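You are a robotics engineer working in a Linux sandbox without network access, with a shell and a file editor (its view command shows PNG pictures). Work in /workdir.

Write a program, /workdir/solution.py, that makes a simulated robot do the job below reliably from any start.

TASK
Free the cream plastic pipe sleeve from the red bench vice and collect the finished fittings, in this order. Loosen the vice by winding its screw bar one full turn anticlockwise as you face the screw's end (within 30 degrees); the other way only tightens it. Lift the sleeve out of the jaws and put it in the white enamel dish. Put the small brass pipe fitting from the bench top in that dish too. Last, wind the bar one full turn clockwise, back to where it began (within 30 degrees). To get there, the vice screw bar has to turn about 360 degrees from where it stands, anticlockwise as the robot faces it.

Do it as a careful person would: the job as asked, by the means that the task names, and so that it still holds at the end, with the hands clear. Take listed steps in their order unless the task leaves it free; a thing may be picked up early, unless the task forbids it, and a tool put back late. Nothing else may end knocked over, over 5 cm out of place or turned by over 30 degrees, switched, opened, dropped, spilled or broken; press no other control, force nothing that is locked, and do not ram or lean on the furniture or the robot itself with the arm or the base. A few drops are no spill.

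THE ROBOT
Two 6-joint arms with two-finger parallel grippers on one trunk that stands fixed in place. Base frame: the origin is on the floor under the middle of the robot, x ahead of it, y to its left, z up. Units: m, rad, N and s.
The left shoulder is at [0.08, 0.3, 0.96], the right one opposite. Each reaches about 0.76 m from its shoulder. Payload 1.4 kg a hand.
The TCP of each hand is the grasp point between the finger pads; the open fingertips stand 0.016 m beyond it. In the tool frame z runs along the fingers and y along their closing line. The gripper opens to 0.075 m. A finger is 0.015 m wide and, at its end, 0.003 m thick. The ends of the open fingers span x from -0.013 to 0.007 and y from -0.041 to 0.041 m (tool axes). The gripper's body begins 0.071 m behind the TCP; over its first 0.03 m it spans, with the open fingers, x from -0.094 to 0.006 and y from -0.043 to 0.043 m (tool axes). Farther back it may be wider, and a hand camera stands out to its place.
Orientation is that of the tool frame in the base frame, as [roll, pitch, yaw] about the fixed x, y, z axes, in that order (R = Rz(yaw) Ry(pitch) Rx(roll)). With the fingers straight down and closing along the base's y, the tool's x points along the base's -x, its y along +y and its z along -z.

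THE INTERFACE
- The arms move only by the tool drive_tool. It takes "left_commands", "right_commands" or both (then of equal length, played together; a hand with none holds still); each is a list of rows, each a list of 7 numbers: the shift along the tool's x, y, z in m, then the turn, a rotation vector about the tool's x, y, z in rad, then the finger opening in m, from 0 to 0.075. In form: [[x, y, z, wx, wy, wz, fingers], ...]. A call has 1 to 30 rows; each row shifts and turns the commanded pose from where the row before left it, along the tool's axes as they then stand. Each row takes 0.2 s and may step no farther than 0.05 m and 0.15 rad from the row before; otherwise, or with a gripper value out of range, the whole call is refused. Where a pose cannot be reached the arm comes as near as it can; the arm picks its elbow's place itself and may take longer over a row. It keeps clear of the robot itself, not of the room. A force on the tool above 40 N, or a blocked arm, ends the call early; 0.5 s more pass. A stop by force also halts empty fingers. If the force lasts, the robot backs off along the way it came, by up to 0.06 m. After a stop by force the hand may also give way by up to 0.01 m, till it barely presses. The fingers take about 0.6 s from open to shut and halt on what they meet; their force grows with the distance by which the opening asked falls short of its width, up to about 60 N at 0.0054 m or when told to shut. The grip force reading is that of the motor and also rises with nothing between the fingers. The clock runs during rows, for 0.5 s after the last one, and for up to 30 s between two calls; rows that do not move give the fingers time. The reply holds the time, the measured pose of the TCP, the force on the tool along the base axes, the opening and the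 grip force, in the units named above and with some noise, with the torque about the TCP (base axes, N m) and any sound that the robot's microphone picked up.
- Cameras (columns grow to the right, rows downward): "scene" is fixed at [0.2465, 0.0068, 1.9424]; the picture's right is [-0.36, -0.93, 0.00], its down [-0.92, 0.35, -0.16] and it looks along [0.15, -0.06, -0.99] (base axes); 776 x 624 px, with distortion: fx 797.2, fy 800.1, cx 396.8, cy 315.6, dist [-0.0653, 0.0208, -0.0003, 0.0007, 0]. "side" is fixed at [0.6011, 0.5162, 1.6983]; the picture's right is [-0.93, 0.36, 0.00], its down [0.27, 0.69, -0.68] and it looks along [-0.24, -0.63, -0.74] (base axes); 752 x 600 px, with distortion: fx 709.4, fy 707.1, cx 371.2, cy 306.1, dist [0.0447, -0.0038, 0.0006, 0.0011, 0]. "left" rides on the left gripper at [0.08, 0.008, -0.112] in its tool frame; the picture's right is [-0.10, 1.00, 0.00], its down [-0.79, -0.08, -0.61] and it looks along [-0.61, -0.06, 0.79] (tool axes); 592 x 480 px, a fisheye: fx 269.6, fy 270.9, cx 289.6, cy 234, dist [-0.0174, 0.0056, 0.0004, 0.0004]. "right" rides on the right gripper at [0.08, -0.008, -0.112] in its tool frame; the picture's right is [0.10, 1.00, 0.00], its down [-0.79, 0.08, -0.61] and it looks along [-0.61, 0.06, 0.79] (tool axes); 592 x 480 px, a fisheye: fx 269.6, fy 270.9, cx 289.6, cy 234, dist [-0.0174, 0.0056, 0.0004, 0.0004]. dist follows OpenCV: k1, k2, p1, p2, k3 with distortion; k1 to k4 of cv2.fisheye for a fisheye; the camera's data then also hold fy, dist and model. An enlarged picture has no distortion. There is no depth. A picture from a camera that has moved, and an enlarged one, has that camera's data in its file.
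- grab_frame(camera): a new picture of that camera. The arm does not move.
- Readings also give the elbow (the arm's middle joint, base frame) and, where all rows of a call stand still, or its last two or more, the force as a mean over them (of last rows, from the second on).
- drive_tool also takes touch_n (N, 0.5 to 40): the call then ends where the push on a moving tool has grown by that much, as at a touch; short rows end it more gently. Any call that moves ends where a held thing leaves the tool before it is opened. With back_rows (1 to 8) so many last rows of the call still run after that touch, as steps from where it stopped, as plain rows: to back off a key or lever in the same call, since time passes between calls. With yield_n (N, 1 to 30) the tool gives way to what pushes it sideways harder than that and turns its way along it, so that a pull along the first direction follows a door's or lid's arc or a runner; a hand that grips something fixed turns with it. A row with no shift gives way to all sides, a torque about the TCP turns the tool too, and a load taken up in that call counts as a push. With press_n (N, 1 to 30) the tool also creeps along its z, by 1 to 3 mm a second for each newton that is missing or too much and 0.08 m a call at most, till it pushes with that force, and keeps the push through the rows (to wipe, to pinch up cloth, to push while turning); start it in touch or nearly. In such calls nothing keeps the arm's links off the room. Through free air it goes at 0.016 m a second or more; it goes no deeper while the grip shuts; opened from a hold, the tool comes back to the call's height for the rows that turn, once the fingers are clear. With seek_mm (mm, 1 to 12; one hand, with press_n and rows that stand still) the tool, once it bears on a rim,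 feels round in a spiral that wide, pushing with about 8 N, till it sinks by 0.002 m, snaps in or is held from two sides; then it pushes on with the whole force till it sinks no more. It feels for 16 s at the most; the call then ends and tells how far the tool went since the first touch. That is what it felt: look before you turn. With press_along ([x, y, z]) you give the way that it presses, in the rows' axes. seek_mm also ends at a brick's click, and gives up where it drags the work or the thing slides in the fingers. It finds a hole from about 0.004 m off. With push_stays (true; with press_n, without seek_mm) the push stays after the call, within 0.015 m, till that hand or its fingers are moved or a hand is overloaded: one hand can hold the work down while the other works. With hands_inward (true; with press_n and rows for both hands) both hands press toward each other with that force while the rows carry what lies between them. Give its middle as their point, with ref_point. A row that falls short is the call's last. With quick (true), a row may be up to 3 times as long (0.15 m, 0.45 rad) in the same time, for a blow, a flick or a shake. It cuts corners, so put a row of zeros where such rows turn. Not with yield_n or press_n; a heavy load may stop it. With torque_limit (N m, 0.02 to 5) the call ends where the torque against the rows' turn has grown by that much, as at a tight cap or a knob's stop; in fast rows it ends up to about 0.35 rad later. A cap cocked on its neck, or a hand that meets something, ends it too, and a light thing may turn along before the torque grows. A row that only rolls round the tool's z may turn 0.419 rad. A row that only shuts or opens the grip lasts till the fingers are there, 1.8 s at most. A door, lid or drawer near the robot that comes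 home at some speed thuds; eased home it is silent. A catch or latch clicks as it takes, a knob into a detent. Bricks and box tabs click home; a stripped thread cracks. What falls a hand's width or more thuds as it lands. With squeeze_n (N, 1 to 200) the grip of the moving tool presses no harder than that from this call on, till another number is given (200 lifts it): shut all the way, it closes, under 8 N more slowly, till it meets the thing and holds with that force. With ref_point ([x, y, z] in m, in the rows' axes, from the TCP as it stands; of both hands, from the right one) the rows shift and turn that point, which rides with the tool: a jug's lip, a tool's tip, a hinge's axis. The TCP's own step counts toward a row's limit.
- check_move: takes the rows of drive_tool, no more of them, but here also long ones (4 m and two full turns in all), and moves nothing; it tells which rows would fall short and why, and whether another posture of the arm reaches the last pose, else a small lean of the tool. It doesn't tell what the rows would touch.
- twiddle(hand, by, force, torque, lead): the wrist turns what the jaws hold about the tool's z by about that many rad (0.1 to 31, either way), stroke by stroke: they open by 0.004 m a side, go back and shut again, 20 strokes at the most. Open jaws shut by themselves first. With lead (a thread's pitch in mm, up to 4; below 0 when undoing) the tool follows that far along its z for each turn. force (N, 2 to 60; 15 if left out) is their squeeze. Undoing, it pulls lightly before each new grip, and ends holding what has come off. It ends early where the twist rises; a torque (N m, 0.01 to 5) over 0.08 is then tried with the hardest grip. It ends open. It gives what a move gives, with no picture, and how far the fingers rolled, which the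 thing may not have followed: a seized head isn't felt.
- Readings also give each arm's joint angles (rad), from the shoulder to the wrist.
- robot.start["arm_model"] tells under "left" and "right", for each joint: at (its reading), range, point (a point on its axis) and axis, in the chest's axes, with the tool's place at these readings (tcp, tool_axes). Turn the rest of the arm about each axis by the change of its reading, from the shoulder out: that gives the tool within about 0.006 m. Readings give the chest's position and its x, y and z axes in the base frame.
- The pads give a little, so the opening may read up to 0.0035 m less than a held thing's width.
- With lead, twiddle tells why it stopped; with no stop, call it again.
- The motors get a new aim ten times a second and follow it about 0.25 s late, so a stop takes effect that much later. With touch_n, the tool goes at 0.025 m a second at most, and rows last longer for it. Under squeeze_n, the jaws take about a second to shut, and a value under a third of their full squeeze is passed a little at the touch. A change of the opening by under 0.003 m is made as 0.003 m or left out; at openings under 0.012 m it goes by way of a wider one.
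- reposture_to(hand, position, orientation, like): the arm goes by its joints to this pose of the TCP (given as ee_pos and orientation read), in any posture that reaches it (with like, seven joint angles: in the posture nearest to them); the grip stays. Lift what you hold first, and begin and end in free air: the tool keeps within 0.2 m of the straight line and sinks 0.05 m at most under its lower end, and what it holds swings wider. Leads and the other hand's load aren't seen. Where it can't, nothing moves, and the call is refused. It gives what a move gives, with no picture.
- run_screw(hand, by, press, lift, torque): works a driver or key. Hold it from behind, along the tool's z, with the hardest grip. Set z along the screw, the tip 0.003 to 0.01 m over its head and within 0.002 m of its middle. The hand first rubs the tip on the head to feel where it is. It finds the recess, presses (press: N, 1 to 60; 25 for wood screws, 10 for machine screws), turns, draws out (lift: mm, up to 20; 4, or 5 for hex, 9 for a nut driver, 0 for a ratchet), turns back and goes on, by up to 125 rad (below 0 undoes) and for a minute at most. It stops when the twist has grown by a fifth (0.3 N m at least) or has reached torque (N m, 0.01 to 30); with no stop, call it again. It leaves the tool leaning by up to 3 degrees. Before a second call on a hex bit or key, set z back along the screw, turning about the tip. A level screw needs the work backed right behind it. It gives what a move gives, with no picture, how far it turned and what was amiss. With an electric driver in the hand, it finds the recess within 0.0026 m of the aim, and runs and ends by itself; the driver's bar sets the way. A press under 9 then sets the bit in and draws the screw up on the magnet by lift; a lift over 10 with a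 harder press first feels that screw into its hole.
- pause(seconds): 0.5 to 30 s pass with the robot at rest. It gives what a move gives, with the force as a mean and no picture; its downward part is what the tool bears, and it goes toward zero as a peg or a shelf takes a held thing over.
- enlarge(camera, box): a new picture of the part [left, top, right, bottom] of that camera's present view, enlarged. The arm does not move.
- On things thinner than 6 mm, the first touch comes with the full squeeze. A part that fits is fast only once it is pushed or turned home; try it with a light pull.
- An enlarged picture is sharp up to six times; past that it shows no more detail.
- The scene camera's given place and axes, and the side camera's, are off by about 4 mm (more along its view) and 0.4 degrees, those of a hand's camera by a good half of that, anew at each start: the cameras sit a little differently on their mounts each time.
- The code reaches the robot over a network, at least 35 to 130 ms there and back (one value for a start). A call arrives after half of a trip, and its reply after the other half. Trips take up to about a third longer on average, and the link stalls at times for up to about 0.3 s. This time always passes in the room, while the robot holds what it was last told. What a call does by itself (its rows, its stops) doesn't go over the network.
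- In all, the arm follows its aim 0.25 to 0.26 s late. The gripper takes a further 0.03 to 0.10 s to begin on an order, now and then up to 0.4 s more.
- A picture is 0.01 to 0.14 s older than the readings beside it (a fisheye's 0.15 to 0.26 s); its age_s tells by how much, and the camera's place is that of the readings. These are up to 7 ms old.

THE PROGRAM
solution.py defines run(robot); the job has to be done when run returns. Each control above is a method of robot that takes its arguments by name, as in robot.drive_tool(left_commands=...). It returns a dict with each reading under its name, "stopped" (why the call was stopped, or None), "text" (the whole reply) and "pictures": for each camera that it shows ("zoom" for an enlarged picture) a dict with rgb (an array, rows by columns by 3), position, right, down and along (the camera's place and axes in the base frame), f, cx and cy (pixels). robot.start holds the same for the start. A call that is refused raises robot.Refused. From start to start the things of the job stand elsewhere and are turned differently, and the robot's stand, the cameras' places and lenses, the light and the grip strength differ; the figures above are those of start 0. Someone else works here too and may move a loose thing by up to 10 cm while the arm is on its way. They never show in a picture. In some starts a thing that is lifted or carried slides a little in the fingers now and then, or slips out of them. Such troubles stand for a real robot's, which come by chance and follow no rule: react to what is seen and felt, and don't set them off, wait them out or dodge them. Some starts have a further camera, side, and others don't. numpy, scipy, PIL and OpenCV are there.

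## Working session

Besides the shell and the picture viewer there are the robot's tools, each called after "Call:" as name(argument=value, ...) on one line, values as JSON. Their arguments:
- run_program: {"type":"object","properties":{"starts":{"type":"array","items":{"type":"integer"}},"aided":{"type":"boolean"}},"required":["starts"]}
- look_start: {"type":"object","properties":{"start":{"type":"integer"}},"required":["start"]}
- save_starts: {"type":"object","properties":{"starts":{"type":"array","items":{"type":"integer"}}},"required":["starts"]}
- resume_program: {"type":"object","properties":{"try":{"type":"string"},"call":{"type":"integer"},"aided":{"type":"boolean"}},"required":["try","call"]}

Start 0 reads:
clock: 0.0
left_ee_pos: [0.3982, 0.3008, 0.885]
left_orientation: [-3.133, 0.005, 3.141]
left_ft_force: [-0.4, -0.1, 0.2]
left_torque: [0.0, -0.02, -0.03]
left_width: 0.075
left_finger_force: 0.0
left_joint angles: [-0.005, 0.466, 0.0, 1.627, 1.044, 1.562, -0.005]
left_elbow: [0.1991, 0.3008, 1.1959]
right_ee_pos: [0.3775, -0.4093, 0.8846]
right_orientation: [-3.135, -0.002, -3.13]
right_ft_force: [-0.4, 0.5, 0.5]
right_torque: [-0.01, -0.03, -0.02]
right_width: 0.075
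right_finger_force: 0.1
right_joint angles: [-0.288, 0.454, 0.0, 1.649, 1.038, 1.578, -0.3]
right_elbow: [0.19, -0.3391, 1.1971]
chest position: [-0.0, -0.0001, 0.9599]
chest axes: [[1.0, 0.0, 0.0], [0.0, 1.0, 0.0], [0.0, 0.0, 1.0]]
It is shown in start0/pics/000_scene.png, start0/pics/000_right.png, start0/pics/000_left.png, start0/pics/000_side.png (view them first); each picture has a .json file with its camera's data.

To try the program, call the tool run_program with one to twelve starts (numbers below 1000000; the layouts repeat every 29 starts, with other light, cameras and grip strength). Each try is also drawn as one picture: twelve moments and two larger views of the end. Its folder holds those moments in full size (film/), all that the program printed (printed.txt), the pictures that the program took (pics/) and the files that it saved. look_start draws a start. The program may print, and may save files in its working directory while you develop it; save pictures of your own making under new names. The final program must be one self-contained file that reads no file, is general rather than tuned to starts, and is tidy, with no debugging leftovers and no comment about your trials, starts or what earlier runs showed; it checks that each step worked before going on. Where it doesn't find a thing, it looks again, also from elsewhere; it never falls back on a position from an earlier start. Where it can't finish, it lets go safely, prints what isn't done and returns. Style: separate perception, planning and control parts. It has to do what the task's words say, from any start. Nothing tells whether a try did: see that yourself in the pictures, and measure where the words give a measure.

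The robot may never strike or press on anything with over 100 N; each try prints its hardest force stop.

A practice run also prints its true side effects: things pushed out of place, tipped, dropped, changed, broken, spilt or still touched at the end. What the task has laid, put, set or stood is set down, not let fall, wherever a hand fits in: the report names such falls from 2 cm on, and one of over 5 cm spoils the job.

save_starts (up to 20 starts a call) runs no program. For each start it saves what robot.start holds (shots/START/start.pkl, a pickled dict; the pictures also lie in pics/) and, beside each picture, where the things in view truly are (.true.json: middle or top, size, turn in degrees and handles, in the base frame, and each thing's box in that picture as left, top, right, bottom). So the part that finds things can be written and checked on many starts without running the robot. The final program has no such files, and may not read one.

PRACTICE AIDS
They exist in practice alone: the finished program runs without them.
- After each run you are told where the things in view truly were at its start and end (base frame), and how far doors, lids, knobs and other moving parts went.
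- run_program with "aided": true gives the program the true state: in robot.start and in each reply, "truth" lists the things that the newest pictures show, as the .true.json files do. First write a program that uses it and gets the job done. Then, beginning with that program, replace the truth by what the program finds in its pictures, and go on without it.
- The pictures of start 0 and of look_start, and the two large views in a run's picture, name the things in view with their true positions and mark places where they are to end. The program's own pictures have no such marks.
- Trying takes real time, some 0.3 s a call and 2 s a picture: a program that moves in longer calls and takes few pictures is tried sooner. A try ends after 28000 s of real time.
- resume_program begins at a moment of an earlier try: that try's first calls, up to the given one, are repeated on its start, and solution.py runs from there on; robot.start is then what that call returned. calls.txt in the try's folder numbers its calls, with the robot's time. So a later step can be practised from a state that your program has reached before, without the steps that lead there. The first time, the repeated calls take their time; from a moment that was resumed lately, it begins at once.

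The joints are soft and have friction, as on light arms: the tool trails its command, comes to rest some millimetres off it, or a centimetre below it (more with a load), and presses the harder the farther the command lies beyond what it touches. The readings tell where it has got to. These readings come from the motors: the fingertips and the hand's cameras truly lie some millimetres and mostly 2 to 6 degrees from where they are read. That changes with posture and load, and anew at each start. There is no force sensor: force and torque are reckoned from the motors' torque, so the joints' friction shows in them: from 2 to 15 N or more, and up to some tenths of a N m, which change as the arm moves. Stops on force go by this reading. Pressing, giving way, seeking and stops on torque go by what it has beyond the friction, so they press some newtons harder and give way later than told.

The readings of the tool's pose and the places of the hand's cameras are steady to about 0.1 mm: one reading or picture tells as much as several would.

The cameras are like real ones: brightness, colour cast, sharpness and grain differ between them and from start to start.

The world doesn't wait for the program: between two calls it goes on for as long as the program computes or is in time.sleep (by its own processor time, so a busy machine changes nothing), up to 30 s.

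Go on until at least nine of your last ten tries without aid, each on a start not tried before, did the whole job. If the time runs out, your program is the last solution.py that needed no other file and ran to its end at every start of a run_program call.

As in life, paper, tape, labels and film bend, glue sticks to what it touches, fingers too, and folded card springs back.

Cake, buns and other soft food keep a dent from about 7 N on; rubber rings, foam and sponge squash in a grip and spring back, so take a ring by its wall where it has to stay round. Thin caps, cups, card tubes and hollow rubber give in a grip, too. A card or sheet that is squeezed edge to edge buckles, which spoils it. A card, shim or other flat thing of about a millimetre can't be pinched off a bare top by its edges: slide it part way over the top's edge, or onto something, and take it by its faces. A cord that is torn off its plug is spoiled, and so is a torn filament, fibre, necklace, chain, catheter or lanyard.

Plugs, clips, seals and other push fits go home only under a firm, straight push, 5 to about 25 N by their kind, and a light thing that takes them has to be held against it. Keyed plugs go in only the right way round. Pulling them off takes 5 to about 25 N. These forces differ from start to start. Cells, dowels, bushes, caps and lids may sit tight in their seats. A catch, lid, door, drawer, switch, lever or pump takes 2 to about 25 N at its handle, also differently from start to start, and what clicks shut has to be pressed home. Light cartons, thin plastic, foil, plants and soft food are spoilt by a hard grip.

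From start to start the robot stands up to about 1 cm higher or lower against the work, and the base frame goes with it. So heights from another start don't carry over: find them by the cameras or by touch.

```bash
cd /workdir; ls -laR . | head -50; for f in start0/pics/*.json; do echo $f; cat $f; echo; done; nproc; python3 -c "import cv2, scipy, numpy; print(cv2.__version__, scipy.__version__, numpy.__version__)"; pip list 2>/dev/null
```

```text
.:
total 16
drwxr-xr-x  4 agent agent 4096 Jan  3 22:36 .
drwxr-xr-x 22 root  root  4096 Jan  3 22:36 ..
drwxr-xr-x  2 agent agent 4096 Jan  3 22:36 pics
drwxr-xr-x  3 agent agent 4096 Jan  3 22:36 start0

./pics:
total 8
drwxr-xr-x 2 agent agent 4096 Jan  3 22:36 .
drwxr-xr-x 4 agent agent 4096 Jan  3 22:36 ..

./start0:
total 12
drwxr-xr-x 3 agent agent 4096 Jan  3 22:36 .
drwxr-xr-x 4 agent agent 4096 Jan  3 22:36 ..
drwxr-xr-x 2 agent agent 4096 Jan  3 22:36 pics

./start0/pics:
total 2052
drwxr-xr-x 2 agent agent   4096 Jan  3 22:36 .
drwxr-xr-x 3 agent agent   4096 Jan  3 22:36 ..
-rw-r--r-- 1 agent agent    274 Jan  1  1970 000_left.json
-rw-r--r-- 1 agent agent 399921 Jan  1  1970 000_left.png
-rw-r--r-- 1 agent agent    273 Jan  1  1970 000_right.json
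-rw-r--r-- 1 agent agent 386186 Jan  1  1970 000_right.png
-rw-r--r-- 1 agent agent    278 Jan  1  1970 000_scene.json
-rw-r--r-- 1 agent agent 705578 Jan  1  1970 000_scene.png
-rw-r--r-- 1 agent agent    275 Jan  1  1970 000_side.json
-rw-r--r-- 1 agent agent 576473 Jan  1  1970 000_side.png
start0/pics/000_left.json
{"position": [0.3187, 0.3099, 0.996], "right": [0.0981, 0.9951, -0.0087], "down": [0.7837, -0.0719, 0.617], "along": [0.6134, -0.0673, -0.7868], "f": 269.6, "cx": 289.6, "cy": 234.0, "fy": 270.9, "dist": [-0.0174, 0.0056, 0.0004, 0.0004], "model": "fisheye", "age_s": 0.182}
start0/pics/000_right.json
{"position": [0.2995, -0.4162, 0.9972], "right": [-0.108, 0.9941, -0.0087], "down": [0.787, 0.0908, 0.6102], "along": [0.6074, 0.059, -0.7922], "f": 269.6, "cx": 289.6, "cy": 234.0, "fy": 270.9, "dist": [-0.0174, 0.0056, 0.0004, 0.0004], "model": "fisheye", "age_s": 0.203}
start0/pics/000_scene.json
{"position": [0.2465, 0.0068, 1.9424], "right": [-0.3597, -0.9331, 0.0], "down": [-0.9206, 0.3549, -0.1633], "along": [0.1524, -0.0587, -0.9866], "f": 797.2, "cx": 396.8, "cy": 315.6, "fy": 800.1, "dist": [-0.0653, 0.0208, -0.0003, 0.0007, 0], "model": "radial", "age_s": 0.024}
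start0/pics/000_side.json
{"position": [0.6011, 0.5162, 1.6983], "right": [-0.9332, 0.3593, 0.0], "down": [0.265, 0.6883, -0.6753], "along": [-0.2427, -0.6302, -0.7375], "f": 709.4, "cx": 371.2, "cy": 306.1, "fy": 707.1, "dist": [0.0447, -0.0038, 0.0006, 0.0011, 0], "model": "radial", "age_s": 0.035}
2
4.12.0 1.16.1 2.3.5
```

View /workdir/start0/pics/000_scene.png

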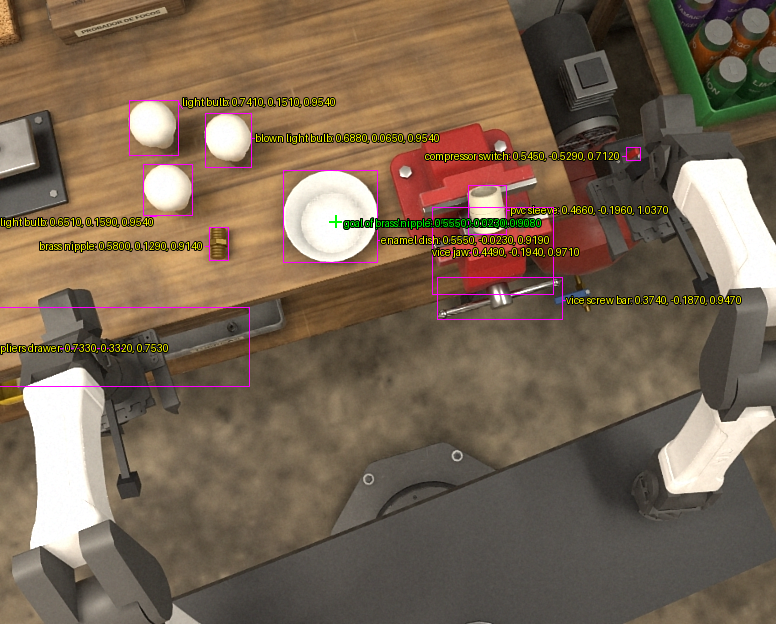

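View /workdir/start0/pics/000_side.png

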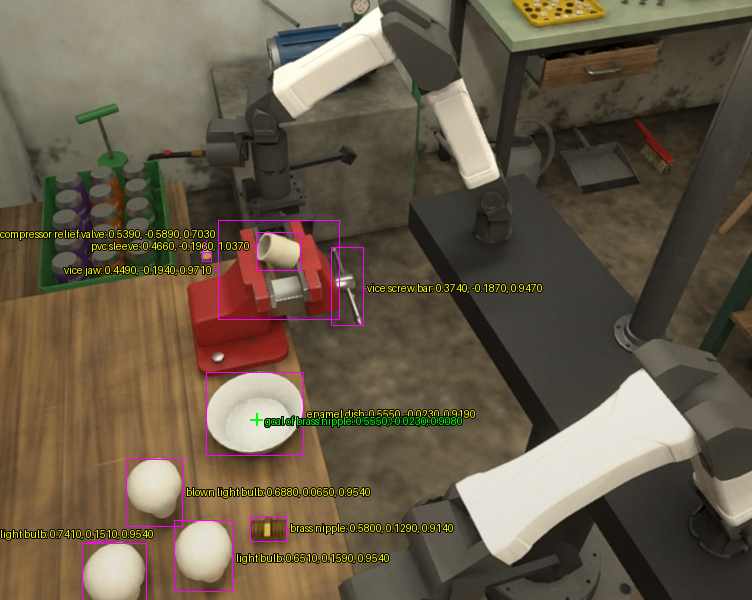

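View /workdir/start0/pics/000_left.png

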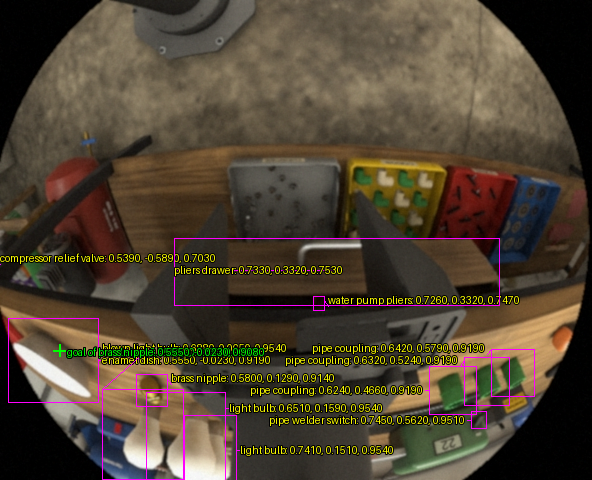

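View /workdir/start0/pics/000_right.png

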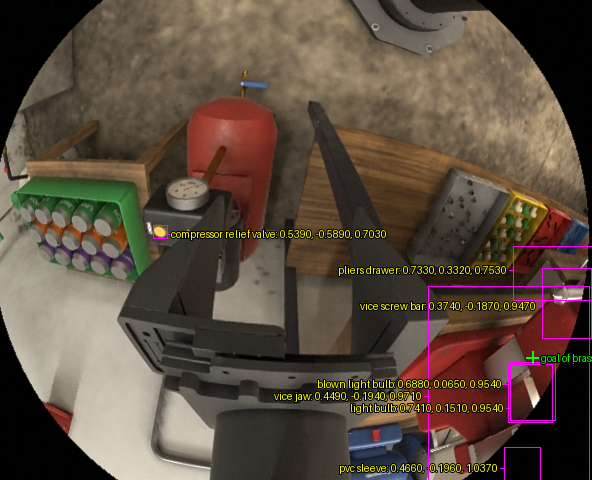

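Call:
save_starts(starts=[0,1,2,3,4,5,6,7,8,9,10,11,12,13,14,15,16,17,18,19])

```text
shots/0: start.pkl, pics/000_scene.true.json, pics/000_right.true.json, pics/000_left.true.json, pics/000_side.true.json
shots/1: start.pkl, pics/000_scene.true.json, pics/000_right.true.json, pics/000_left.true.json, pics/000_side.true.json
shots/2: start.pkl, pics/000_scene.true.json, pics/000_right.true.json, pics/000_left.true.json, pics/000_side.true.json
shots/3: start.pkl, pics/000_scene.true.json, pics/000_right.true.json, pics/000_left.true.json, pics/000_side.true.json
shots/4: start.pkl, pics/000_scene.true.json, pics/000_right.true.json, pics/000_left.true.json, pics/000_side.true.json
shots/5: start.pkl, pics/000_scene.true.json, pics/000_right.true.json, pics/000_left.true.json, pics/000_side.true.json
shots/6: start.pkl, pics/000_scene.true.json, pics/000_right.true.json, pics/000_left.true.json, pics/000_side.true.json
shots/7: start.pkl, pics/000_scene.true.json, pics/000_right.true.json, pics/000_left.true.json, pics/000_side.true.json
shots/8: start.pkl, pics/000_scene.true.json, pics/000_right.true.json, pics/000_left.true.json, pics/000_side.true.json
shots/9: start.pkl, pics/000_scene.true.json, pics/000_right.true.json, pics/000_left.true.json, pics/000_side.true.json
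shots/10: start.pkl, pics/000_scene.true.json, pics/000_right.true.json, pics/000_left.true.json, pics/000_side.true.json
shots/11: start.pkl, pics/000_scene.true.json, pics/000_right.true.json, pics/000_left.true.json, pics/000_side.true.json
shots/12: start.pkl, pics/000_scene.true.json, pics/000_right.true.json, pics/000_left.true.json, pics/000_side.true.json
shots/13: start.pkl, pics/000_scene.true.json, pics/000_right.true.json, pics/000_left.true.json, pics/000_side.true.json
shots/14: start.pkl, pics/000_scene.true.json, pics/000_right.true.json, pics/000_left.true.json, pics/000_side.true.json
shots/15: start.pkl, pics/000_scene.true.json, pics/000_right.true.json, pics/000_left.true.json, pics/000_side.true.json
shots/16: start.pkl, pics/000_scene.true.json, pics/000_right.true.json, pics/000_left.true.json, pics/000_side.true.json
shots/17: start.pkl, pics/000_scene.true.json, pics/000_right.true.json, pics/000_left.true.json, pics/000_side.true.json
shots/18: start.pkl, pics/000_scene.true.json, pics/000_right.true.json, pics/000_left.true.json, pics/000_side.true.json
shots/19: start.pkl, pics/000_scene.true.json, pics/000_right.true.json, pics/000_left.true.json, pics/000_side.true.json
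```

Call:
save_starts(starts=[20,21,22,23,24,25,26,27,28,29,30,31,32,33,34,35,36,37,38,39])

```text
shots/20: start.pkl, pics/000_scene.true.json, pics/000_right.true.json, pics/000_left.true.json, pics/000_side.true.json
shots/21: start.pkl, pics/000_scene.true.json, pics/000_right.true.json, pics/000_left.true.json, pics/000_side.true.json
shots/22: start.pkl, pics/000_scene.true.json, pics/000_right.true.json, pics/000_left.true.json, pics/000_side.true.json
shots/23: start.pkl, pics/000_scene.true.json, pics/000_right.true.json, pics/000_left.true.json, pics/000_side.true.json
shots/24: start.pkl, pics/000_scene.true.json, pics/000_right.true.json, pics/000_left.true.json, pics/000_side.true.json
shots/25: start.pkl, pics/000_scene.true.json, pics/000_right.true.json, pics/000_left.true.json, pics/000_side.true.json
shots/26: start.pkl, pics/000_scene.true.json, pics/000_right.true.json, pics/000_left.true.json, pics/000_side.true.json
shots/27: start.pkl, pics/000_scene.true.json, pics/000_right.true.json, pics/000_left.true.json, pics/000_side.true.json
shots/28: start.pkl, pics/000_scene.true.json, pics/000_right.true.json, pics/000_left.true.json, pics/000_side.true.json
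shots/29: start.pkl, pics/000_scene.true.json, pics/000_right.true.json, pics/000_left.true.json, pics/000_side.true.json
shots/30: start.pkl, pics/000_scene.true.json, pics/000_right.true.json, pics/000_left.true.json, pics/000_side.true.json
shots/31: start.pkl, pics/000_scene.true.json, pics/000_right.true.json, pics/000_left.true.json, pics/000_side.true.json
shots/32: start.pkl, pics/000_scene.true.json, pics/000_right.true.json, pics/000_left.true.json, pics/000_side.true.json
shots/33: start.pkl, pics/000_scene.true.json, pics/000_right.true.json, pics/000_left.true.json, pics/000_side.true.json
shots/34: start.pkl, pics/000_scene.true.json, pics/000_right.true.json, pics/000_left.true.json, pics/000_side.true.json
shots/35: start.pkl, pics/000_scene.true.json, pics/000_right.true.json, pics/000_left.true.json, pics/000_side.true.json
shots/36: start.pkl, pics/000_scene.true.json, pics/000_right.true.json, pics/000_left.true.json, pics/000_side.true.json
shots/37: start.pkl, pics/000_scene.true.json, pics/000_right.true.json, pics/000_left.true.json, pics/000_side.true.json
shots/38: start.pkl, pics/000_scene.true.json, pics/000_right.true.json, pics/000_left.true.json, pics/000_side.true.json
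shots/39: start.pkl, pics/000_scene.true.json, pics/000_right.true.json, pics/000_left.true.json, pics/000_side.true.json
```

```bash
cd /workdir; ls shots/0/pics; cat shots/0/pics/000_scene.true.json; echo; python3 -c "
import pickle, pprint
s=pickle.load(open('shots/0/start.pkl','rb'))
for k,v in s.items():
    if k=='pictures':
        for c,p in v.items(): print(c,{a:(b if a!='rgb' else b.shape) for a,b in p.items()})
    else: print(k); pprint.pprint(v,width=200)
"
```

```text
000_left.json
000_left.png
000_left.true.json
000_right.json
000_right.png
000_right.true.json
000_scene.json
000_scene.png
000_scene.true.json
000_side.json
000_side.png
000_side.true.json
{"time_s": 0.0, "things": [{"name": "vice screw bar", "centre": [0.374, -0.187, 0.947], "handles": [[0.372, -0.187, 0.947]], "moves": "turns", "axis": [-1.0, 0.09, 0.0], "pivot": [0.39, -0.189, 0.947], "now": 2160.0, "shut_open": [0.0, 200.0], "box": [437, 277, 562, 319]}, {"name": "pvc sleeve", "centre": [0.466, -0.196, 1.037], "size": [0.04, 0.035, 0.045], "yaw": -5.0, "tilt": 53, "foot_top_z": [1.007, 1.067], "box": [468, 185, 506, 234]}, {"name": "enamel dish", "centre": [0.555, -0.023, 0.919], "size": [0.124, 0.121, 0.036], "yaw": -96.0, "tilt": 0, "foot_top_z": [0.901, 0.937], "box": [283, 170, 377, 262]}, {"name": "brass nipple", "centre": [0.58, 0.129, 0.914], "size": [0.04, 0.027, 0.027], "yaw": -20.0, "tilt": 0, "foot_top_z": [0.901, 0.928], "box": [209, 227, 228, 260]}, {"name": "vice jaw", "centre": [0.449, -0.194, 0.971], "moves": "slides", "axis": [-1.0, 0.09, 0.0], "now": 0.036, "shut_open": [0.0, 0.08], "box": [432, 207, 553, 294]}, {"name": "compressor switch", "centre": [0.545, -0.529, 0.712], "handles": [[0.544, -0.532, 0.719]], "moves": "turns", "axis": [-1.0, 0.09, 0.0], "pivot": [0.545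, -0.524, 0.701], "now": -0.0, "shut_open": [0.0, 44.0], "box": [626, 147, 640, 160]}, {"name": "pipe coupling", "centre": [0.624, 0.466, 0.919], "size": [0.029, 0.025, 0.036], "yaw": -5.0, "tilt": 0, "foot_top_z": [0.901, 0.937]}, {"name": "light bulb", "centre": [0.651, 0.159, 0.954], "size": [0.058, 0.058, 0.106], "yaw": -5.0, "tilt": 0, "foot_top_z": [0.901, 1.007], "box": [143, 164, 192, 215]}, {"name": "compressor relief valve", "centre": [0.539, -0.589, 0.703], "handles": [[0.539, -0.589, 0.707]], "moves": "slides", "axis": [0.0, 0.0, -1.0], "now": -0.0, "shut_open": [0.0, 0.003]}, {"name": "pipe coupling", "centre": [0.632, 0.524, 0.919], "size": [0.029, 0.025, 0.036], "yaw": -5.0, "tilt": 0, "foot_top_z": [0.901, 0.937]}, {"name": "water pump pliers", "centre": [0.726, 0.332, 0.747], "size": [0.243, 0.058, 0.017], "yaw": -5.0, "tilt": 1, "foot_top_z": [0.737, 0.756], "handles": [[0.67, 0.338, 0.746]]}, {"name": "pliers drawer", "centre": [0.733, 0.332, 0.753], "handles": [[0.504, 0.353, 0.778]], "moves": "slides", "axis": [-1.0, 0.09, 0.0], "now": 0.0, "shut_open": [0.0, 0.3], "box": [-5, 307, 249, 386]}, {"name": "pipe coupling", "centre": [0.642, 0.579, 0.919], "size": [0.029, 0.025, 0.036], "yaw": -5.0, "tilt": 0, "foot_top_z": [0.901, 0.937]}, {"name": "blown light bulb", "centre": [0.688, 0.065, 0.954], "size": [0.058, 0.058, 0.106], "yaw": -5.0, "tilt": 0, "foot_top_z": [0.901, 1.007], "box": [205, 113, 251, 167]}, {"name": "light bulb", "centre": [0.741, 0.151, 0.954], "size": [0.058, 0.058, 0.106], "yaw": -5.0, "tilt": 0, "foot_top_z": [0.901, 1.007], "box": [129, 100, 178, 155]}, {"name": "pipe welder switch", "centre": [0.745, 0.562, 0.951], "handles": [[0.737, 0.563, 0.948]], "moves": "turns", "axis": [0.09, 1.0, 0.0], "pivot": [0.756, 0.561, 0.956],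 "now": -0.0, "shut_open": [0.0, 44.0]}]}
stopped
None
text
('clock: 0.0\n'
 'left_ee_pos: [0.3982, 0.3008, 0.885]\n'
 'left_orientation: [-3.133, 0.005, 3.141]\n'
 'left_ft_force: [-0.4, -0.1, 0.2]\n'
 'left_torque: [0.0, -0.02, -0.03]\n'
 'left_width: 0.075\n'
 'left_finger_force: 0.0\n'
 'left_joint angles: [-0.005, 0.466, 0.0, 1.627, 1.044, 1.562, -0.005]\n'
 'left_elbow: [0.1991, 0.3008, 1.1959]\n'
 'right_ee_pos: [0.3775, -0.4093, 0.8846]\n'
 'right_orientation: [-3.135, -0.002, -3.13]\n'
 'right_ft_force: [-0.4, 0.5, 0.5]\n'
 'right_torque: [-0.01, -0.03, -0.02]\n'
 'right_width: 0.075\n'
 'right_finger_force: 0.1\n'
 'right_joint angles: [-0.288, 0.454, 0.0, 1.649, 1.038, 1.578, -0.3]\n'
 'right_elbow: [0.19, -0.3391, 1.1971]\n'
 'chest position: [-0.0, -0.0001, 0.9599]\n'
 'chest axes: [[1.0, 0.0, 0.0], [0.0, 1.0, 0.0], [0.0, 0.0, 1.0]]')
clock
0.0
left_ee_pos
[0.3982, 0.3008, 0.885]
left_orientation
[-3.133, 0.005, 3.141]
left_ft_force
[-0.4, -0.1, 0.2]
left_torque
[0.0, -0.02, -0.03]
left_width
0.075
left_finger_force
0.0
left_joint angles
[-0.005, 0.466, 0.0, 1.627, 1.044, 1.562, -0.005]
left_elbow
[0.1991, 0.3008, 1.1959]
right_ee_pos
[0.3775, -0.4093, 0.8846]
right_orientation
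[-3.135, -0.002, -3.13]
right_ft_force
[-0.4, 0.5, 0.5]
right_torque
[-0.01, -0.03, -0.02]
right_width
0.075
right_finger_force
0.1
right_joint angles
[-0.288, 0.454, 0.0, 1.649, 1.038, 1.578, -0.3]
right_elbow
[0.19, -0.3391, 1.1971]
chest position
[-0.0, -0.0001, 0.9599]
chest axes
[[1.0, 0.0, 0.0], [0.0, 1.0, 0.0], [0.0, 0.0, 1.0]]
scene {'position': array([0.2465, 0.0068, 1.9424]), 'right': array([-0.3597, -0.9331,  0.    ]), 'down': array([-0.9206,  0.3549, -0.1633]), 'along': array([ 0.1524, -0.0587, -0.9866]), 'f': 797.2, 'cx': 396.8, 'cy': 315.6, 'fy': 800.1, 'dist': array([-0.0653,  0.0208, -0.0003,  0.0007,  0.    ]), 'model': 'radial', 'age_s': 0.024, 'rgb': (624, 776, 3)}
right {'position': array([ 0.2995, -0.4162,  0.9972]), 'right': array([-0.108 ,  0.9941, -0.0087]), 'down': array([0.787 , 0.0908, 0.6102]), 'along': array([ 0.6074,  0.059 , -0.7922]), 'f': 269.6, 'cx': 289.6, 'cy': 234.0, 'fy': 270.9, 'dist': array([-0.0174,  0.0056,  0.0004,  0.0004]), 'model': 'fisheye', 'age_s': 0.203, 'rgb': (480, 592, 3)}
left {'position': array([0.3187, 0.3099, 0.996 ]), 'right': array([ 0.0981,  0.9951, -0.0087]), 'down': array([ 0.7837, -0.0719,  0.617 ]), 'along': array([ 0.6134, -0.0673, -0.7868]), 'f': 269.6, 'cx': 289.6, 'cy': 234.0, 'fy': 270.9, 'dist': array([-0.0174,  0.0056,  0.0004,  0.0004]), 'model': 'fisheye', 'age_s': 0.182, 'rgb': (480, 592, 3)}
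side {'position': array([0.6011, 0.5162, 1.6983]), 'right': array([-0.9332,  0.3593,  0.    ]), 'down': array([ 0.265 ,  0.6883, -0.6753]), 'along': array([-0.2427, -0.6302, -0.7375]), 'f': 709.4, 'cx': 371.2, 'cy': 306.1, 'fy': 707.1, 'dist': array([ 0.0447, -0.0038,  0.0006,  0.0011,  0.    ]), 'model': 'radial', 'age_s': 0.035, 'rgb': (600, 752, 3)}
arm_model
{'left': {'at': [-0.00559, 0.466, 0.0, 1.627, 1.04336, 1.56277, -0.00524],
          'axis': [[0.0, 0.0, -1.0], [-0.0057, 1.0, 0.0], [0.0, 0.0, 0.0], [-0.0057, 1.0, 0.0], [-0.0057, 1.0, 0.0], [1.0, 0.0057, 0.0052], [-0.0053, 0.008, 1.0]],
          'point': [[0.06, 0.3, -0.0409], [0.08, 0.3001, 0.0], [0.08, 0.3001, 0.0], [0.1986, 0.3008, 0.2359], [0.4409, 0.3021, 0.1656], [0.4808, 0.3024, 0.0918], [0.4415, 0.3019, 0.0563]],
          'range': [[-2.58309, 3.01942], [-1.53589, 2.05949], [0.0, 0.0], [0.03491, 3.05433], [-1.53589, 1.53589], [0.03491, 3.10669], [-2.05949, 2.05949]],
          'slides': [False, False, False, False, False, False, False],
          'tcp': [0.3981, 0.3008, -0.0749],
          'tool_axes': [[-1.0, -0.0004, -0.0053], [-0.0003, 1.0, -0.008], [0.0053, -0.008, -1.0]]},
 'right': {'at': [-0.28833, 0.45361, 0.0, 1.64899, 1.03865, 1.5783, -0.30002],
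           'axis': [[0.0, 0.0, 1.0], [0.2843, 0.9587, 0.0], [0.0, 0.0, 0.0], [0.2843, 0.9587, 0.0], [0.2843, 0.9587, 0.0], [-0.9587, 0.2843, -0.0004], [-0.0018, -0.0073, -1.0]],
           'point': [[0.06, -0.3, -0.0409], [0.0792, -0.3057, 0.0], [0.0792, -0.3057, 0.0], [0.1901, -0.3386, 0.2373], [0.4217, -0.4073, 0.1648], [0.4596, -0.4185, 0.0908], [0.4217, -0.4075, 0.0555]],
           'range': [[-2.58309, 3.01942], [-1.53589, 2.05949], [0.0, 0.0], [0.03491, 3.05433], [-1.53589, 1.53589], [0.03491, 3.10669], [-2.05949, 2.05949]],
           'slides': [False, False, False, False, False, False, False],
           'tcp': [0.3775, -0.409, -0.0754],
           'tool_axes': [[-0.9999, -0.0118, 0.0019], [-0.0118, 0.9999, -0.0073], [-0.0018, -0.0073, -1.0]]}}
```

```bash
cd /workdir; cat > tab.py <<'E'
import json,pickle,numpy as np
for s in range(40):
    T={}
    for c in ['scene','side','left','right']:
        try: t=json.load(open(f'shots/{s}/pics/000_{c}.true.json'))
        except: continue
        for x in t['things']: T.setdefault(x['name'],x)
    st=pickle.load(open(f'shots/{s}/start.pkl','rb'))
    b=T['vice screw bar'];sl=T['pvc sleeve'];d=T['enamel dish'];n=T['brass nipple']
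    print(s,'bar',b['centre'],b['axis'][:2],b['now'],'sl',sl['centre'],sl['size'],sl['yaw'],sl['tilt'],'dish',d['centre'],d['size'],'nip',n['centre'],n['size'],n['yaw'],n['tilt'],T['vice jaw']['now'], 'side' in st['pictures'])
    print('    cam',st['pictures']['scene']['position'],st['pictures']['scene']['along'],st['pictures']['scene']['f'],st['left_ee_pos'],st['right_ee_pos'], st['chest position'])
E
python3 tab.py
```

```text
0 bar [0.374, -0.187, 0.947] [-1.0, 0.09] 2160.0 sl [0.466, -0.196, 1.037] [0.04, 0.035, 0.045] -5.0 53 dish [0.555, -0.023, 0.919] [0.124, 0.121, 0.036] nip [0.58, 0.129, 0.914] [0.04, 0.027, 0.027] -20.0 0 0.036 True
    cam [0.2465 0.0068 1.9424] [ 0.1524 -0.0587 -0.9866] 797.2 [0.3982, 0.3008, 0.885] [0.3775, -0.4093, 0.8846] [-0.0, -0.0001, 0.9599]
1 bar [0.376, -0.161, 0.942] [-1.0, 0.09] 2160.0 sl [0.468, -0.169, 1.032] [0.04, 0.035, 0.045] -5.0 53 dish [0.548, -0.033, 0.914] [0.124, 0.121, 0.036] nip [0.553, 0.294, 0.91] [0.04, 0.027, 0.027] 35.0 0 0.036 True
    cam [0.2973 0.1469 1.9183] [ 0.1521 -0.211  -0.9656] 674.8 [0.3969, 0.3002, 0.8863] [0.3986, -0.3035, 0.8849] [0.0, -0.0, 0.9599]
2 bar [0.525, -0.19, 0.955] [-1.0, 0.08] 2160.0 sl [0.617, -0.198, 1.046] [0.04, 0.035, 0.045] -5.0 53 dish [0.696, 0.068, 0.928] [0.124, 0.121, 0.036] nip [0.681, 0.238, 0.923] [0.04, 0.027, 0.027] 11.0 0 0.036 True
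    cam [0.3656 0.0293 1.9266] [ 0.1683 -0.0191 -0.9856] 797.2 [0.3963, 0.3031, 0.8858] [0.3971, -0.2977, 0.8845] [0.0001, 0.0, 0.96]
3 bar [0.373, -0.241, 0.955] [-1.0, 0.02] 2160.0 sl [0.465, -0.243, 1.045] [0.04, 0.035, 0.045] -1.0 53 dish [0.684, -0.18, 0.927] [0.124, 0.121, 0.036] nip [0.505, 0.272, 0.923] [0.04, 0.027, 0.027] 143.0 0 0.036 True
    cam [ 0.1681 -0.062   1.9242] [ 0.2573  0.0429 -0.9654] 641.5 [0.3971, 0.3002, 0.8861] [0.3779, -0.4111, 0.8859] [0.0, -0.0, 0.9601]
4 bar [0.354, -0.204, 0.944] [-1.0, 0.05] 2160.0 sl [0.445, -0.209, 1.034] [0.04, 0.035, 0.045] -3.0 53 dish [0.585, -0.045, 0.916] [0.124, 0.121, 0.036] nip [0.639, 0.362, 0.911] [0.04, 0.027, 0.027] -23.0 0 0.036 True
    cam [0.395  0.33   1.9853] [ 0.0084 -0.2997 -0.954 ] 622.6 [0.3989, 0.3009, 0.8863] [0.3792, -0.4068, 0.8851] [-0.0, 0.0, 0.9599]
5 bar [0.371, 0.186, 0.951] [-0.74, -0.67] 2160.0 sl [0.44, 0.247, 1.042] [0.04, 0.035, 0.045] 42.0 53 dish [0.466, 0.463, 0.924] [0.124, 0.121, 0.036] nip [0.242, 0.558, 0.919] [0.04, 0.027, 0.027] 89.0 0 0.036 True
    cam [-0.089   0.1792  2.35  ] [ 0.3356  0.006  -0.942 ] 797.2 [0.2366, 0.4626, 1.0343] [0.3971, -0.3021, 0.8844] [0.0001, -0.0, 0.9601]
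6 bar [0.375, -0.202, 0.947] [-1.0, -0.08] 2160.0 sl [0.466, -0.195, 1.037] [0.04, 0.035, 0.045] 4.0 53 dish [0.536, -0.04, 0.919] [0.124, 0.121, 0.036] nip [0.535, 0.222, 0.915] [0.04, 0.027, 0.027] 106.0 0 0.036 True
    cam [0.0445 0.0393 1.888 ] [ 0.3975 -0.0773 -0.9143] 797.2 [0.3009, 0.302, 0.8864] [0.378, -0.4094, 0.885] [-0.0, -0.0, 0.96]
7 bar [0.388, -0.133, 0.939] [-1.0, -0.03] 2160.0 sl [0.48, -0.13, 1.029] [0.04, 0.035, 0.045] 2.0 53 dish [0.574, 0.035, 0.911] [0.124, 0.121, 0.036] nip [0.704, 0.163, 0.906] [0.04, 0.027, 0.027] 111.0 0 0.036 True
    cam [ 0.1177 -0.0572  1.8604] [ 0.3701  0.0664 -0.9266] 598.9 [0.3985, 0.2999, 0.885] [0.3963, -0.3013, 0.8845] [-0.0001, 0.0, 0.9599]
8 bar [0.415, 0.116, 0.95] [-0.75, -0.66] 2160.0 sl [0.484, 0.176, 1.04] [0.04, 0.035, 0.045] 41.0 53 dish [0.609, 0.408, 0.922] [0.124, 0.121, 0.036] nip [0.429, 0.602, 0.918] [0.04, 0.027, 0.027] 153.0 0 0.036 True
    cam [0.5459 0.346  2.0612] [-0.1512 -0.1145 -0.9818] 677.4 [0.2373, 0.4633, 1.0346] [0.3968, -0.3018, 0.8845] [-0.0002, 0.0, 0.96]
9 bar [0.392, -0.154, 0.945] [-1.0, -0.06] 2160.0 sl [0.484, -0.149, 1.035] [0.04, 0.035, 0.045] 3.0 53 dish [0.618, 0.098, 0.917] [0.124, 0.121, 0.036] nip [0.513, 0.423, 0.912] [0.04, 0.027, 0.027] -91.0 0 0.036 True
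    cam [0.097  0.2221 1.8883] [ 0.3612 -0.166  -0.9176] 599.6 [0.3981, 0.299, 0.8845] [0.4037, -0.301, 0.8796] [0.0, -0.0, 0.96]
10 bar [0.382, -0.236, 0.95] [-0.99, 0.11] 2160.0 sl [0.473, -0.246, 1.04] [0.04, 0.035, 0.045] -6.0 53 dish [0.627, -0.095, 0.922] [0.124, 0.121, 0.036] nip [0.629, 0.167, 0.918] [0.04, 0.027, 0.027] 72.0 0 0.036 True
    cam [0.1505 0.0804 1.8998] [ 0.3354 -0.1592 -0.9285] 781.0 [0.3951, 0.2993, 0.8873] [0.3779, -0.4075, 0.8852] [-0.0001, -0.0001, 0.9601]
11 bar [0.373, -0.139, 0.95] [-1.0, -0.08] 2160.0 sl [0.464, -0.132, 1.04] [0.04, 0.035, 0.045] 5.0 53 dish [0.652, 0.081, 0.922] [0.124, 0.121, 0.036] nip [0.548, 0.328, 0.918] [0.04, 0.027, 0.027] -176.0 0 0.036 True
    cam [6.3890e-01 1.8000e-03 1.9072e+00] [-0.255   0.1    -0.9617] 679.1 [0.3065, 0.3012, 0.8851] [0.3968, -0.2978, 0.8848] [-0.0002, -0.0, 0.9599]
12 bar [0.398, -0.175, 0.936] [-1.0, 0.06] 2160.0 sl [0.489, -0.181, 1.026] [0.04, 0.035, 0.045] -4.0 53 dish [0.605, 0.015, 0.908] [0.124, 0.121, 0.036] nip [0.605, 0.196, 0.904] [0.04, 0.027, 0.027] 50.0 0 0.036 True
    cam [ 0.2683 -0.099   1.9298] [ 0.1614  0.0683 -0.9845] 625.7 [0.3972, 0.2999, 0.8853] [0.3791, -0.4073, 0.8848] [-0.0001, -0.0001, 0.9601]
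13 bar [0.394, -0.104, 0.941] [-1.0, -0.09] 2160.0 sl [0.486, -0.096, 1.031] [0.04, 0.035, 0.045] 5.0 53 dish [0.569, 0.113, 0.913] [0.124, 0.121, 0.036] nip [0.548, 0.389, 0.908] [0.04, 0.027, 0.027] 64.0 0 0.036 True
    cam [0.3193 0.2316 1.9584] [ 0.0828 -0.195  -0.9773] 753.0 [0.398, 0.2984, 0.8858] [0.3971, -0.3028, 0.8841] [-0.0, 0.0001, 0.9601]
14 bar [0.368, 0.135, 0.945] [-0.73, -0.68] 2160.0 sl [0.435, 0.198, 1.035] [0.04, 0.035, 0.045] 43.0 53 dish [0.632, 0.388, 0.917] [0.124, 0.121, 0.036] nip [0.405, 0.501, 0.912] [0.04, 0.027, 0.027] 24.0 0 0.036 True
    cam [0.2484 0.1316 2.0551] [ 0.1625  0.0298 -0.9863] 736.3 [0.2371, 0.4637, 1.0345] [0.3962, -0.3029, 0.8844] [-0.0001, 0.0001, 0.9599]
15 bar [0.456, 0.086, 0.937] [-0.69, -0.72] 2160.0 sl [0.52, 0.152, 1.027] [0.04, 0.035, 0.045] 46.0 53 dish [0.712, 0.429, 0.909] [0.124, 0.121, 0.036] nip [0.391, 0.54, 0.905] [0.04, 0.027, 0.027] 123.0 0 0.036 True
    cam [0.3598 0.2111 2.0968] [-0.0058  0.0069 -1.    ] 647.2 [0.2996, 0.2442, 0.8853] [0.3982, -0.3008, 0.8842] [0.0, -0.0, 0.9601]
16 bar [0.394, -0.167, 0.94] [-1.0, -0.08] 2160.0 sl [0.485, -0.159, 1.03] [0.04, 0.035, 0.045] 4.0 53 dish [0.544, -0.016, 0.912] [0.124, 0.121, 0.036] nip [0.522, 0.293, 0.908] [0.04, 0.027, 0.027] -11.0 0 0.036 True
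    cam [ 0.3033 -0.0598  1.9699] [ 0.0813  0.0222 -0.9964] 720.3 [0.3965, 0.3028, 0.8857] [0.3783, -0.4091, 0.885] [-0.0001, 0.0001, 0.9599]
17 bar [0.372, -0.123, 0.945] [-1.0, -0.06] 2160.0 sl [0.464, -0.117, 1.035] [0.04, 0.035, 0.045] 3.0 53 dish [0.587, 0.041, 0.917] [0.124, 0.121, 0.036] nip [0.559, 0.406, 0.912] [0.04, 0.027, 0.027] -137.0 0 0.036 True
    cam [0.222  0.1331 1.9703] [ 0.1851 -0.0218 -0.9825] 733.0 [0.3968, 0.2981, 0.8852] [0.3991, -0.302, 0.8842] [0.0001, 0.0001, 0.9599]
18 bar [0.396, -0.283, 0.953] [-1.0, -0.04] 2160.0 sl [0.488, -0.28, 1.044] [0.04, 0.035, 0.045] 2.0 53 dish [0.552, -0.082, 0.926] [0.124, 0.121, 0.036] nip [0.537, 0.244, 0.921] [0.04, 0.027, 0.027] 98.0 0 0.036 True
    cam [0.216  0.2104 1.8953] [ 0.2562 -0.3524 -0.9001] 694.4 [0.3976, 0.2994, 0.8842] [0.3781, -0.4088, 0.8684] [-0.0001, -0.0, 0.9601]
19 bar [0.435, -0.179, 0.954] [-1.0, -0.08] 2160.0 sl [0.527, -0.171, 1.044] [0.04, 0.035, 0.045] 5.0 53 dish [0.597, -0.028, 0.926] [0.124, 0.121, 0.036] nip [0.701, 0.264, 0.921] [0.04, 0.027, 0.027] -165.0 0 0.036 True
    cam [ 0.3362 -0.1654  1.9333] [ 0.1717  0.2062 -0.9633] 551.3 [0.3973, 0.2996, 0.8854] [0.3078, -0.3025, 0.8841] [0.0002, 0.0, 0.9599]
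20 bar [0.402, -0.163, 0.953] [-1.0, 0.04] 2160.0 sl [0.494, -0.167, 1.043] [0.04, 0.035, 0.045] -3.0 53 dish [0.656, 0.029, 0.925] [0.124, 0.121, 0.036] nip [0.697, 0.376, 0.92] [0.04, 0.027, 0.027] 133.0 0 0.036 True
    cam [-4.000e-04 -1.498e-01  2.255e+00] [ 0.3581  0.1702 -0.918 ] 786.0 [0.3984, 0.2965, 0.8846] [0.3956, -0.3028, 0.8766] [-0.0, 0.0, 0.9601]
21 bar [0.384, -0.162, 0.955] [-1.0, -0.1] 2160.0 sl [0.475, -0.153, 1.045] [0.04, 0.035, 0.045] 5.0 53 dish [0.566, 0.038, 0.927] [0.124, 0.121, 0.036] nip [0.468, 0.297, 0.923] [0.04, 0.027, 0.027] 46.0 0 0.036 True
    cam [ 0.3029 -0.0547  1.9149] [ 0.1321  0.1046 -0.9857] 495.7 [0.3063, 0.2988, 0.886] [0.398, -0.3028, 0.8853] [0.0001, -0.0001, 0.96]
22 bar [0.401, -0.32, 0.947] [-1.0, -0.08] 2160.0 sl [0.492, -0.312, 1.037] [0.04, 0.035, 0.045] 5.0 53 dish [0.682, -0.128, 0.919] [0.124, 0.121, 0.036] nip [0.539, 0.161, 0.915] [0.04, 0.027, 0.027] 165.0 0 0.036 True
    cam [0.4597 0.1494 1.986 ] [-0.0252 -0.2516 -0.9675] 680.0 [0.3064, 0.3014, 1.0321] [0.236, -0.4629, 1.034] [0.0, -0.0001, 0.96]
23 bar [0.369, -0.149, 0.944] [-1.0, 0.02] 2160.0 sl [0.461, -0.151, 1.034] [0.04, 0.035, 0.045] -1.0 53 dish [0.565, 0.126, 0.916] [0.124, 0.121, 0.036] nip [0.598, 0.389, 0.911] [0.04, 0.027, 0.027] -154.0 0 0.036 True
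    cam [0.2764 0.4114 1.923 ] [ 0.151  -0.3867 -0.9097] 690.3 [0.3977, 0.2998, 0.8861] [0.3984, -0.2997, 0.885] [-0.0, -0.0001, 0.9601]
24 bar [0.452, -0.196, 0.948] [-1.0, 0.09] 2160.0 sl [0.543, -0.205, 1.039] [0.04, 0.035, 0.045] -5.0 53 dish [0.677, -0.064, 0.921] [0.124, 0.121, 0.036] nip [0.686, 0.194, 0.916] [0.04, 0.027, 0.027] -79.0 0 0.036 True
    cam [0.5594 0.0422 1.9395] [-0.1004 -0.0733 -0.9922] 581.8 [0.3966, 0.3033, 0.886] [0.3069, -0.3002, 0.8848] [-0.0001, 0.0, 0.9601]
25 bar [0.37, -0.137, 0.942] [-1.0, 0.03] 2160.0 sl [0.462, -0.139, 1.032] [0.04, 0.035, 0.045] -2.0 53 dish [0.656, 0.005, 0.914] [0.124, 0.121, 0.036] nip [0.516, 0.348, 0.91] [0.04, 0.027, 0.027] -83.0 0 0.036 True
    cam [0.6635 0.2891 1.8608] [-0.2521 -0.3095 -0.9169] 578.6 [0.3977, 0.3038, 0.8849] [0.3973, -0.2989, 0.8846] [-0.0, 0.0, 0.9601]
26 bar [0.412, -0.151, 0.944] [-1.0, -0.07] 2160.0 sl [0.504, -0.145, 1.034] [0.04, 0.035, 0.045] 4.0 53 dish [0.553, 0.109, 0.916] [0.124, 0.121, 0.036] nip [0.53, 0.464, 0.912] [0.04, 0.027, 0.027] -46.0 0 0.036 True
    cam [0.0934 0.0721 1.946 ] [ 0.3074  0.051  -0.9502] 727.8 [0.3979, 0.2972, 0.8853] [0.3967, -0.3002, 0.8738] [-0.0001, 0.0001, 0.9602]
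27 bar [0.403, -0.097, 0.946] [-1.0, -0.03] 2160.0 sl [0.495, -0.094, 1.036] [0.04, 0.035, 0.045] 2.0 53 dish [0.577, 0.074, 0.918] [0.124, 0.121, 0.036] nip [0.534, 0.335, 0.913] [0.04, 0.027, 0.027] -79.0 0 0.036 True
    cam [0.7638 0.1509 2.2272] [-0.3134 -0.0437 -0.9486] 797.2 [0.3975, 0.2973, 0.8855] [0.3961, -0.3026, 0.8842] [0.0001, -0.0, 0.9598]
28 bar [0.463, -0.275, 0.948] [-1.0, 0.07] 2160.0 sl [0.555, -0.281, 1.039] [0.04, 0.035, 0.045] -4.0 53 dish [0.658, -0.044, 0.921] [0.124, 0.121, 0.036] nip [0.688, 0.167, 0.916] [0.04, 0.027, 0.027] -92.0 0 0.036 True
    cam [ 0.4437 -0.258   1.8995] [-0.0056  0.2588 -0.9659] 731.9 [0.3962, 0.2972, 0.8858] [0.3049, -0.2978, 0.8842] [0.0001, -0.0001, 0.96]
29 bar [0.374, -0.187, 0.951] [-1.0, 0.09] 2160.0 sl [0.466, -0.196, 1.041] [0.04, 0.035, 0.045] -5.0 53 dish [0.555, -0.023, 0.923] [0.124, 0.121, 0.036] nip [0.58, 0.129, 0.919] [0.04, 0.027, 0.027] -20.0 0 0.036 True
    cam [0.2562 0.0342 1.9441] [ 0.1722 -0.0947 -0.9805] 797.2 [0.398, 0.3009, 0.8851] [0.3789, -0.4067, 0.8848] [-0.0, 0.0, 0.96]
30 bar [0.417, -0.265, 0.953] [-1.0, 0.09] 2160.0 sl [0.508, -0.273, 1.043] [0.04, 0.035, 0.045] -5.0 53 dish [0.588, -0.137, 0.925] [0.124, 0.121, 0.036] nip [0.593, 0.19, 0.921] [0.04, 0.027, 0.027] 35.0 0 0.036 True
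    cam [ 0.2855 -0.1025  2.031 ] [ 1.115e-01 -8.000e-04 -9.938e-01] 707.4 [0.3962, 0.3004, 0.8856] [0.2711, -0.5769, 0.8865] [0.0, 0.0003, 0.9599]
31 bar [0.376, -0.179, 0.94] [-1.0, 0.08] 2160.0 sl [0.467, -0.186, 1.03] [0.04, 0.035, 0.045] -5.0 53 dish [0.547, 0.08, 0.912] [0.124, 0.121, 0.036] nip [0.531, 0.25, 0.907] [0.04, 0.027, 0.027] 11.0 0 0.036 True
    cam [ 0.2714 -0.1469  1.8839] [ 0.1351  0.1804 -0.9743] 574.6 [0.396, 0.2993, 0.8871] [0.398, -0.3016, 0.8858] [0.0, -0.0, 0.9599]
32 bar [0.365, 0.165, 0.951] [-0.72, -0.7] 2160.0 sl [0.431, 0.229, 1.042] [0.04, 0.035, 0.045] 44.0 53 dish [0.542, 0.428, 0.924] [0.124, 0.121, 0.036] nip [0.096, 0.621, 0.919] [0.04, 0.027, 0.027] -172.0 0 0.036 True
    cam [0.1738 0.072  2.1173] [ 0.0356  0.1286 -0.9911] 585.1 [0.238, 0.4608, 1.0341] [0.3983, -0.3025, 0.8843] [-0.0002, -0.0, 0.96]
33 bar [0.354, -0.204, 0.953] [-1.0, 0.05] 2160.0 sl [0.445, -0.209, 1.043] [0.04, 0.035, 0.045] -3.0 53 dish [0.585, -0.045, 0.925] [0.124, 0.121, 0.036] nip [0.639, 0.362, 0.92] [0.04, 0.027, 0.027] -23.0 0 0.036 True
    cam [0.62   0.2504 1.9834] [-0.2281 -0.189  -0.9551] 531.7 [0.3992, 0.2997, 0.8861] [0.3783, -0.4077, 0.8853] [0.0, 0.0, 0.9601]
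34 bar [0.394, -0.131, 0.938] [-1.0, 0.05] 2160.0 sl [0.486, -0.136, 1.028] [0.04, 0.035, 0.045] -3.0 53 dish [0.656, -0.002, 0.91] [0.124, 0.121, 0.036] nip [0.566, 0.223, 0.906] [0.04, 0.027, 0.027] 44.0 0 0.036 True
    cam [0.2375 0.0363 1.8783] [ 0.2229 -0.0243 -0.9745] 668.0 [0.3974, 0.3018, 0.8858] [0.3973, -0.302, 0.8843] [-0.0001, 0.0001, 0.9598]
35 bar [0.528, -0.241, 0.951] [-1.0, -0.08] 2160.0 sl [0.62, -0.234, 1.042] [0.04, 0.035, 0.045] 4.0 53 dish [0.689, -0.078, 0.924] [0.124, 0.121, 0.036] nip [0.689, 0.183, 0.919] [0.04, 0.027, 0.027] 106.0 0 0.036 True
    cam [0.3542 0.2289 1.8904] [ 0.2039 -0.3388 -0.9185] 682.3 [0.3932, 0.3002, 0.8913] [0.3965, -0.3019, 0.8841] [0.0001, -0.0001, 0.96]
36 bar [0.391, -0.233, 0.943] [-1.0, -0.03] 2160.0 sl [0.483, -0.23, 1.033] [0.04, 0.035, 0.045] 2.0 53 dish [0.577, -0.065, 0.915] [0.124, 0.121, 0.036] nip [0.707, 0.064, 0.911] [0.04, 0.027, 0.027] 111.0 0 0.036 True
    cam [ 0.4565 -0.1486  1.9488] [-0.0285  0.087  -0.9958] 703.0 [0.3986, 0.2997, 0.8858] [0.3787, -0.4089, 0.8851] [-0.0, 0.0, 0.9599]
37 bar [0.415, 0.116, 0.946] [-0.75, -0.66] 2160.0 sl [0.484, 0.176, 1.036] [0.04, 0.035, 0.045] 41.0 53 dish [0.609, 0.408, 0.918] [0.124, 0.121, 0.036] nip [0.429, 0.602, 0.913] [0.04, 0.027, 0.027] 153.0 0 0.036 True
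    cam [0.2449 0.4286 2.0285] [ 0.1399 -0.1944 -0.9709] 762.2 [0.2372, 0.4638, 1.0346] [0.3968, -0.302, 0.8845] [0.0, 0.0001, 0.9599]
38 bar [0.392, -0.154, 0.948] [-1.0, -0.06] 2160.0 sl [0.484, -0.149, 1.038] [0.04, 0.035, 0.045] 3.0 53 dish [0.618, 0.098, 0.92] [0.124, 0.121, 0.036] nip [0.513, 0.423, 0.916] [0.04, 0.027, 0.027] -91.0 0 0.036 True
    cam [0.2661 0.1266 2.305 ] [ 0.123  -0.0199 -0.9922] 797.2 [0.3977, 0.303, 0.8844] [0.3993, -0.3028, 0.8757] [-0.0002, -0.0, 0.9599]
39 bar [0.382, -0.236, 0.952] [-0.99, 0.11] 2160.0 sl [0.473, -0.246, 1.042] [0.04, 0.035, 0.045] -6.0 53 dish [0.627, -0.095, 0.924] [0.124, 0.121, 0.036] nip [0.629, 0.167, 0.92] [0.04, 0.027, 0.027] 72.0 0 0.036 True
    cam [ 0.1742 -0.0329  2.2843] [ 0.1893 -0.0209 -0.9817] 797.2 [0.396, 0.2992, 0.8878] [0.3783, -0.412, 0.8853] [0.0, -0.0001, 0.9599]
```

```bash
cd /workdir; mkdir -p v; cat > mont.py <<'E'
import pickle,numpy as np,cv2
for k in range(4):
    ims=[]
    for s in range(k*9,k*9+9):
        st=pickle.load(open(f'shots/{s}/start.pkl','rb'))
        im=cv2.resize(st['pictures']['scene']['rgb'][:,:,::-1],(620,500),interpolation=cv2.INTER_AREA)
        cv2.putText(im,str(s),(10,30),0,1,(0,255,255),2); ims.append(im)
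    cv2.imwrite(f'v/m{k}.jpg',np.vstack([np.hstack(ims[i*3:i*3+3]) for i in range(3)]))
E
python3 mont.py
```

```text
(no output)
```

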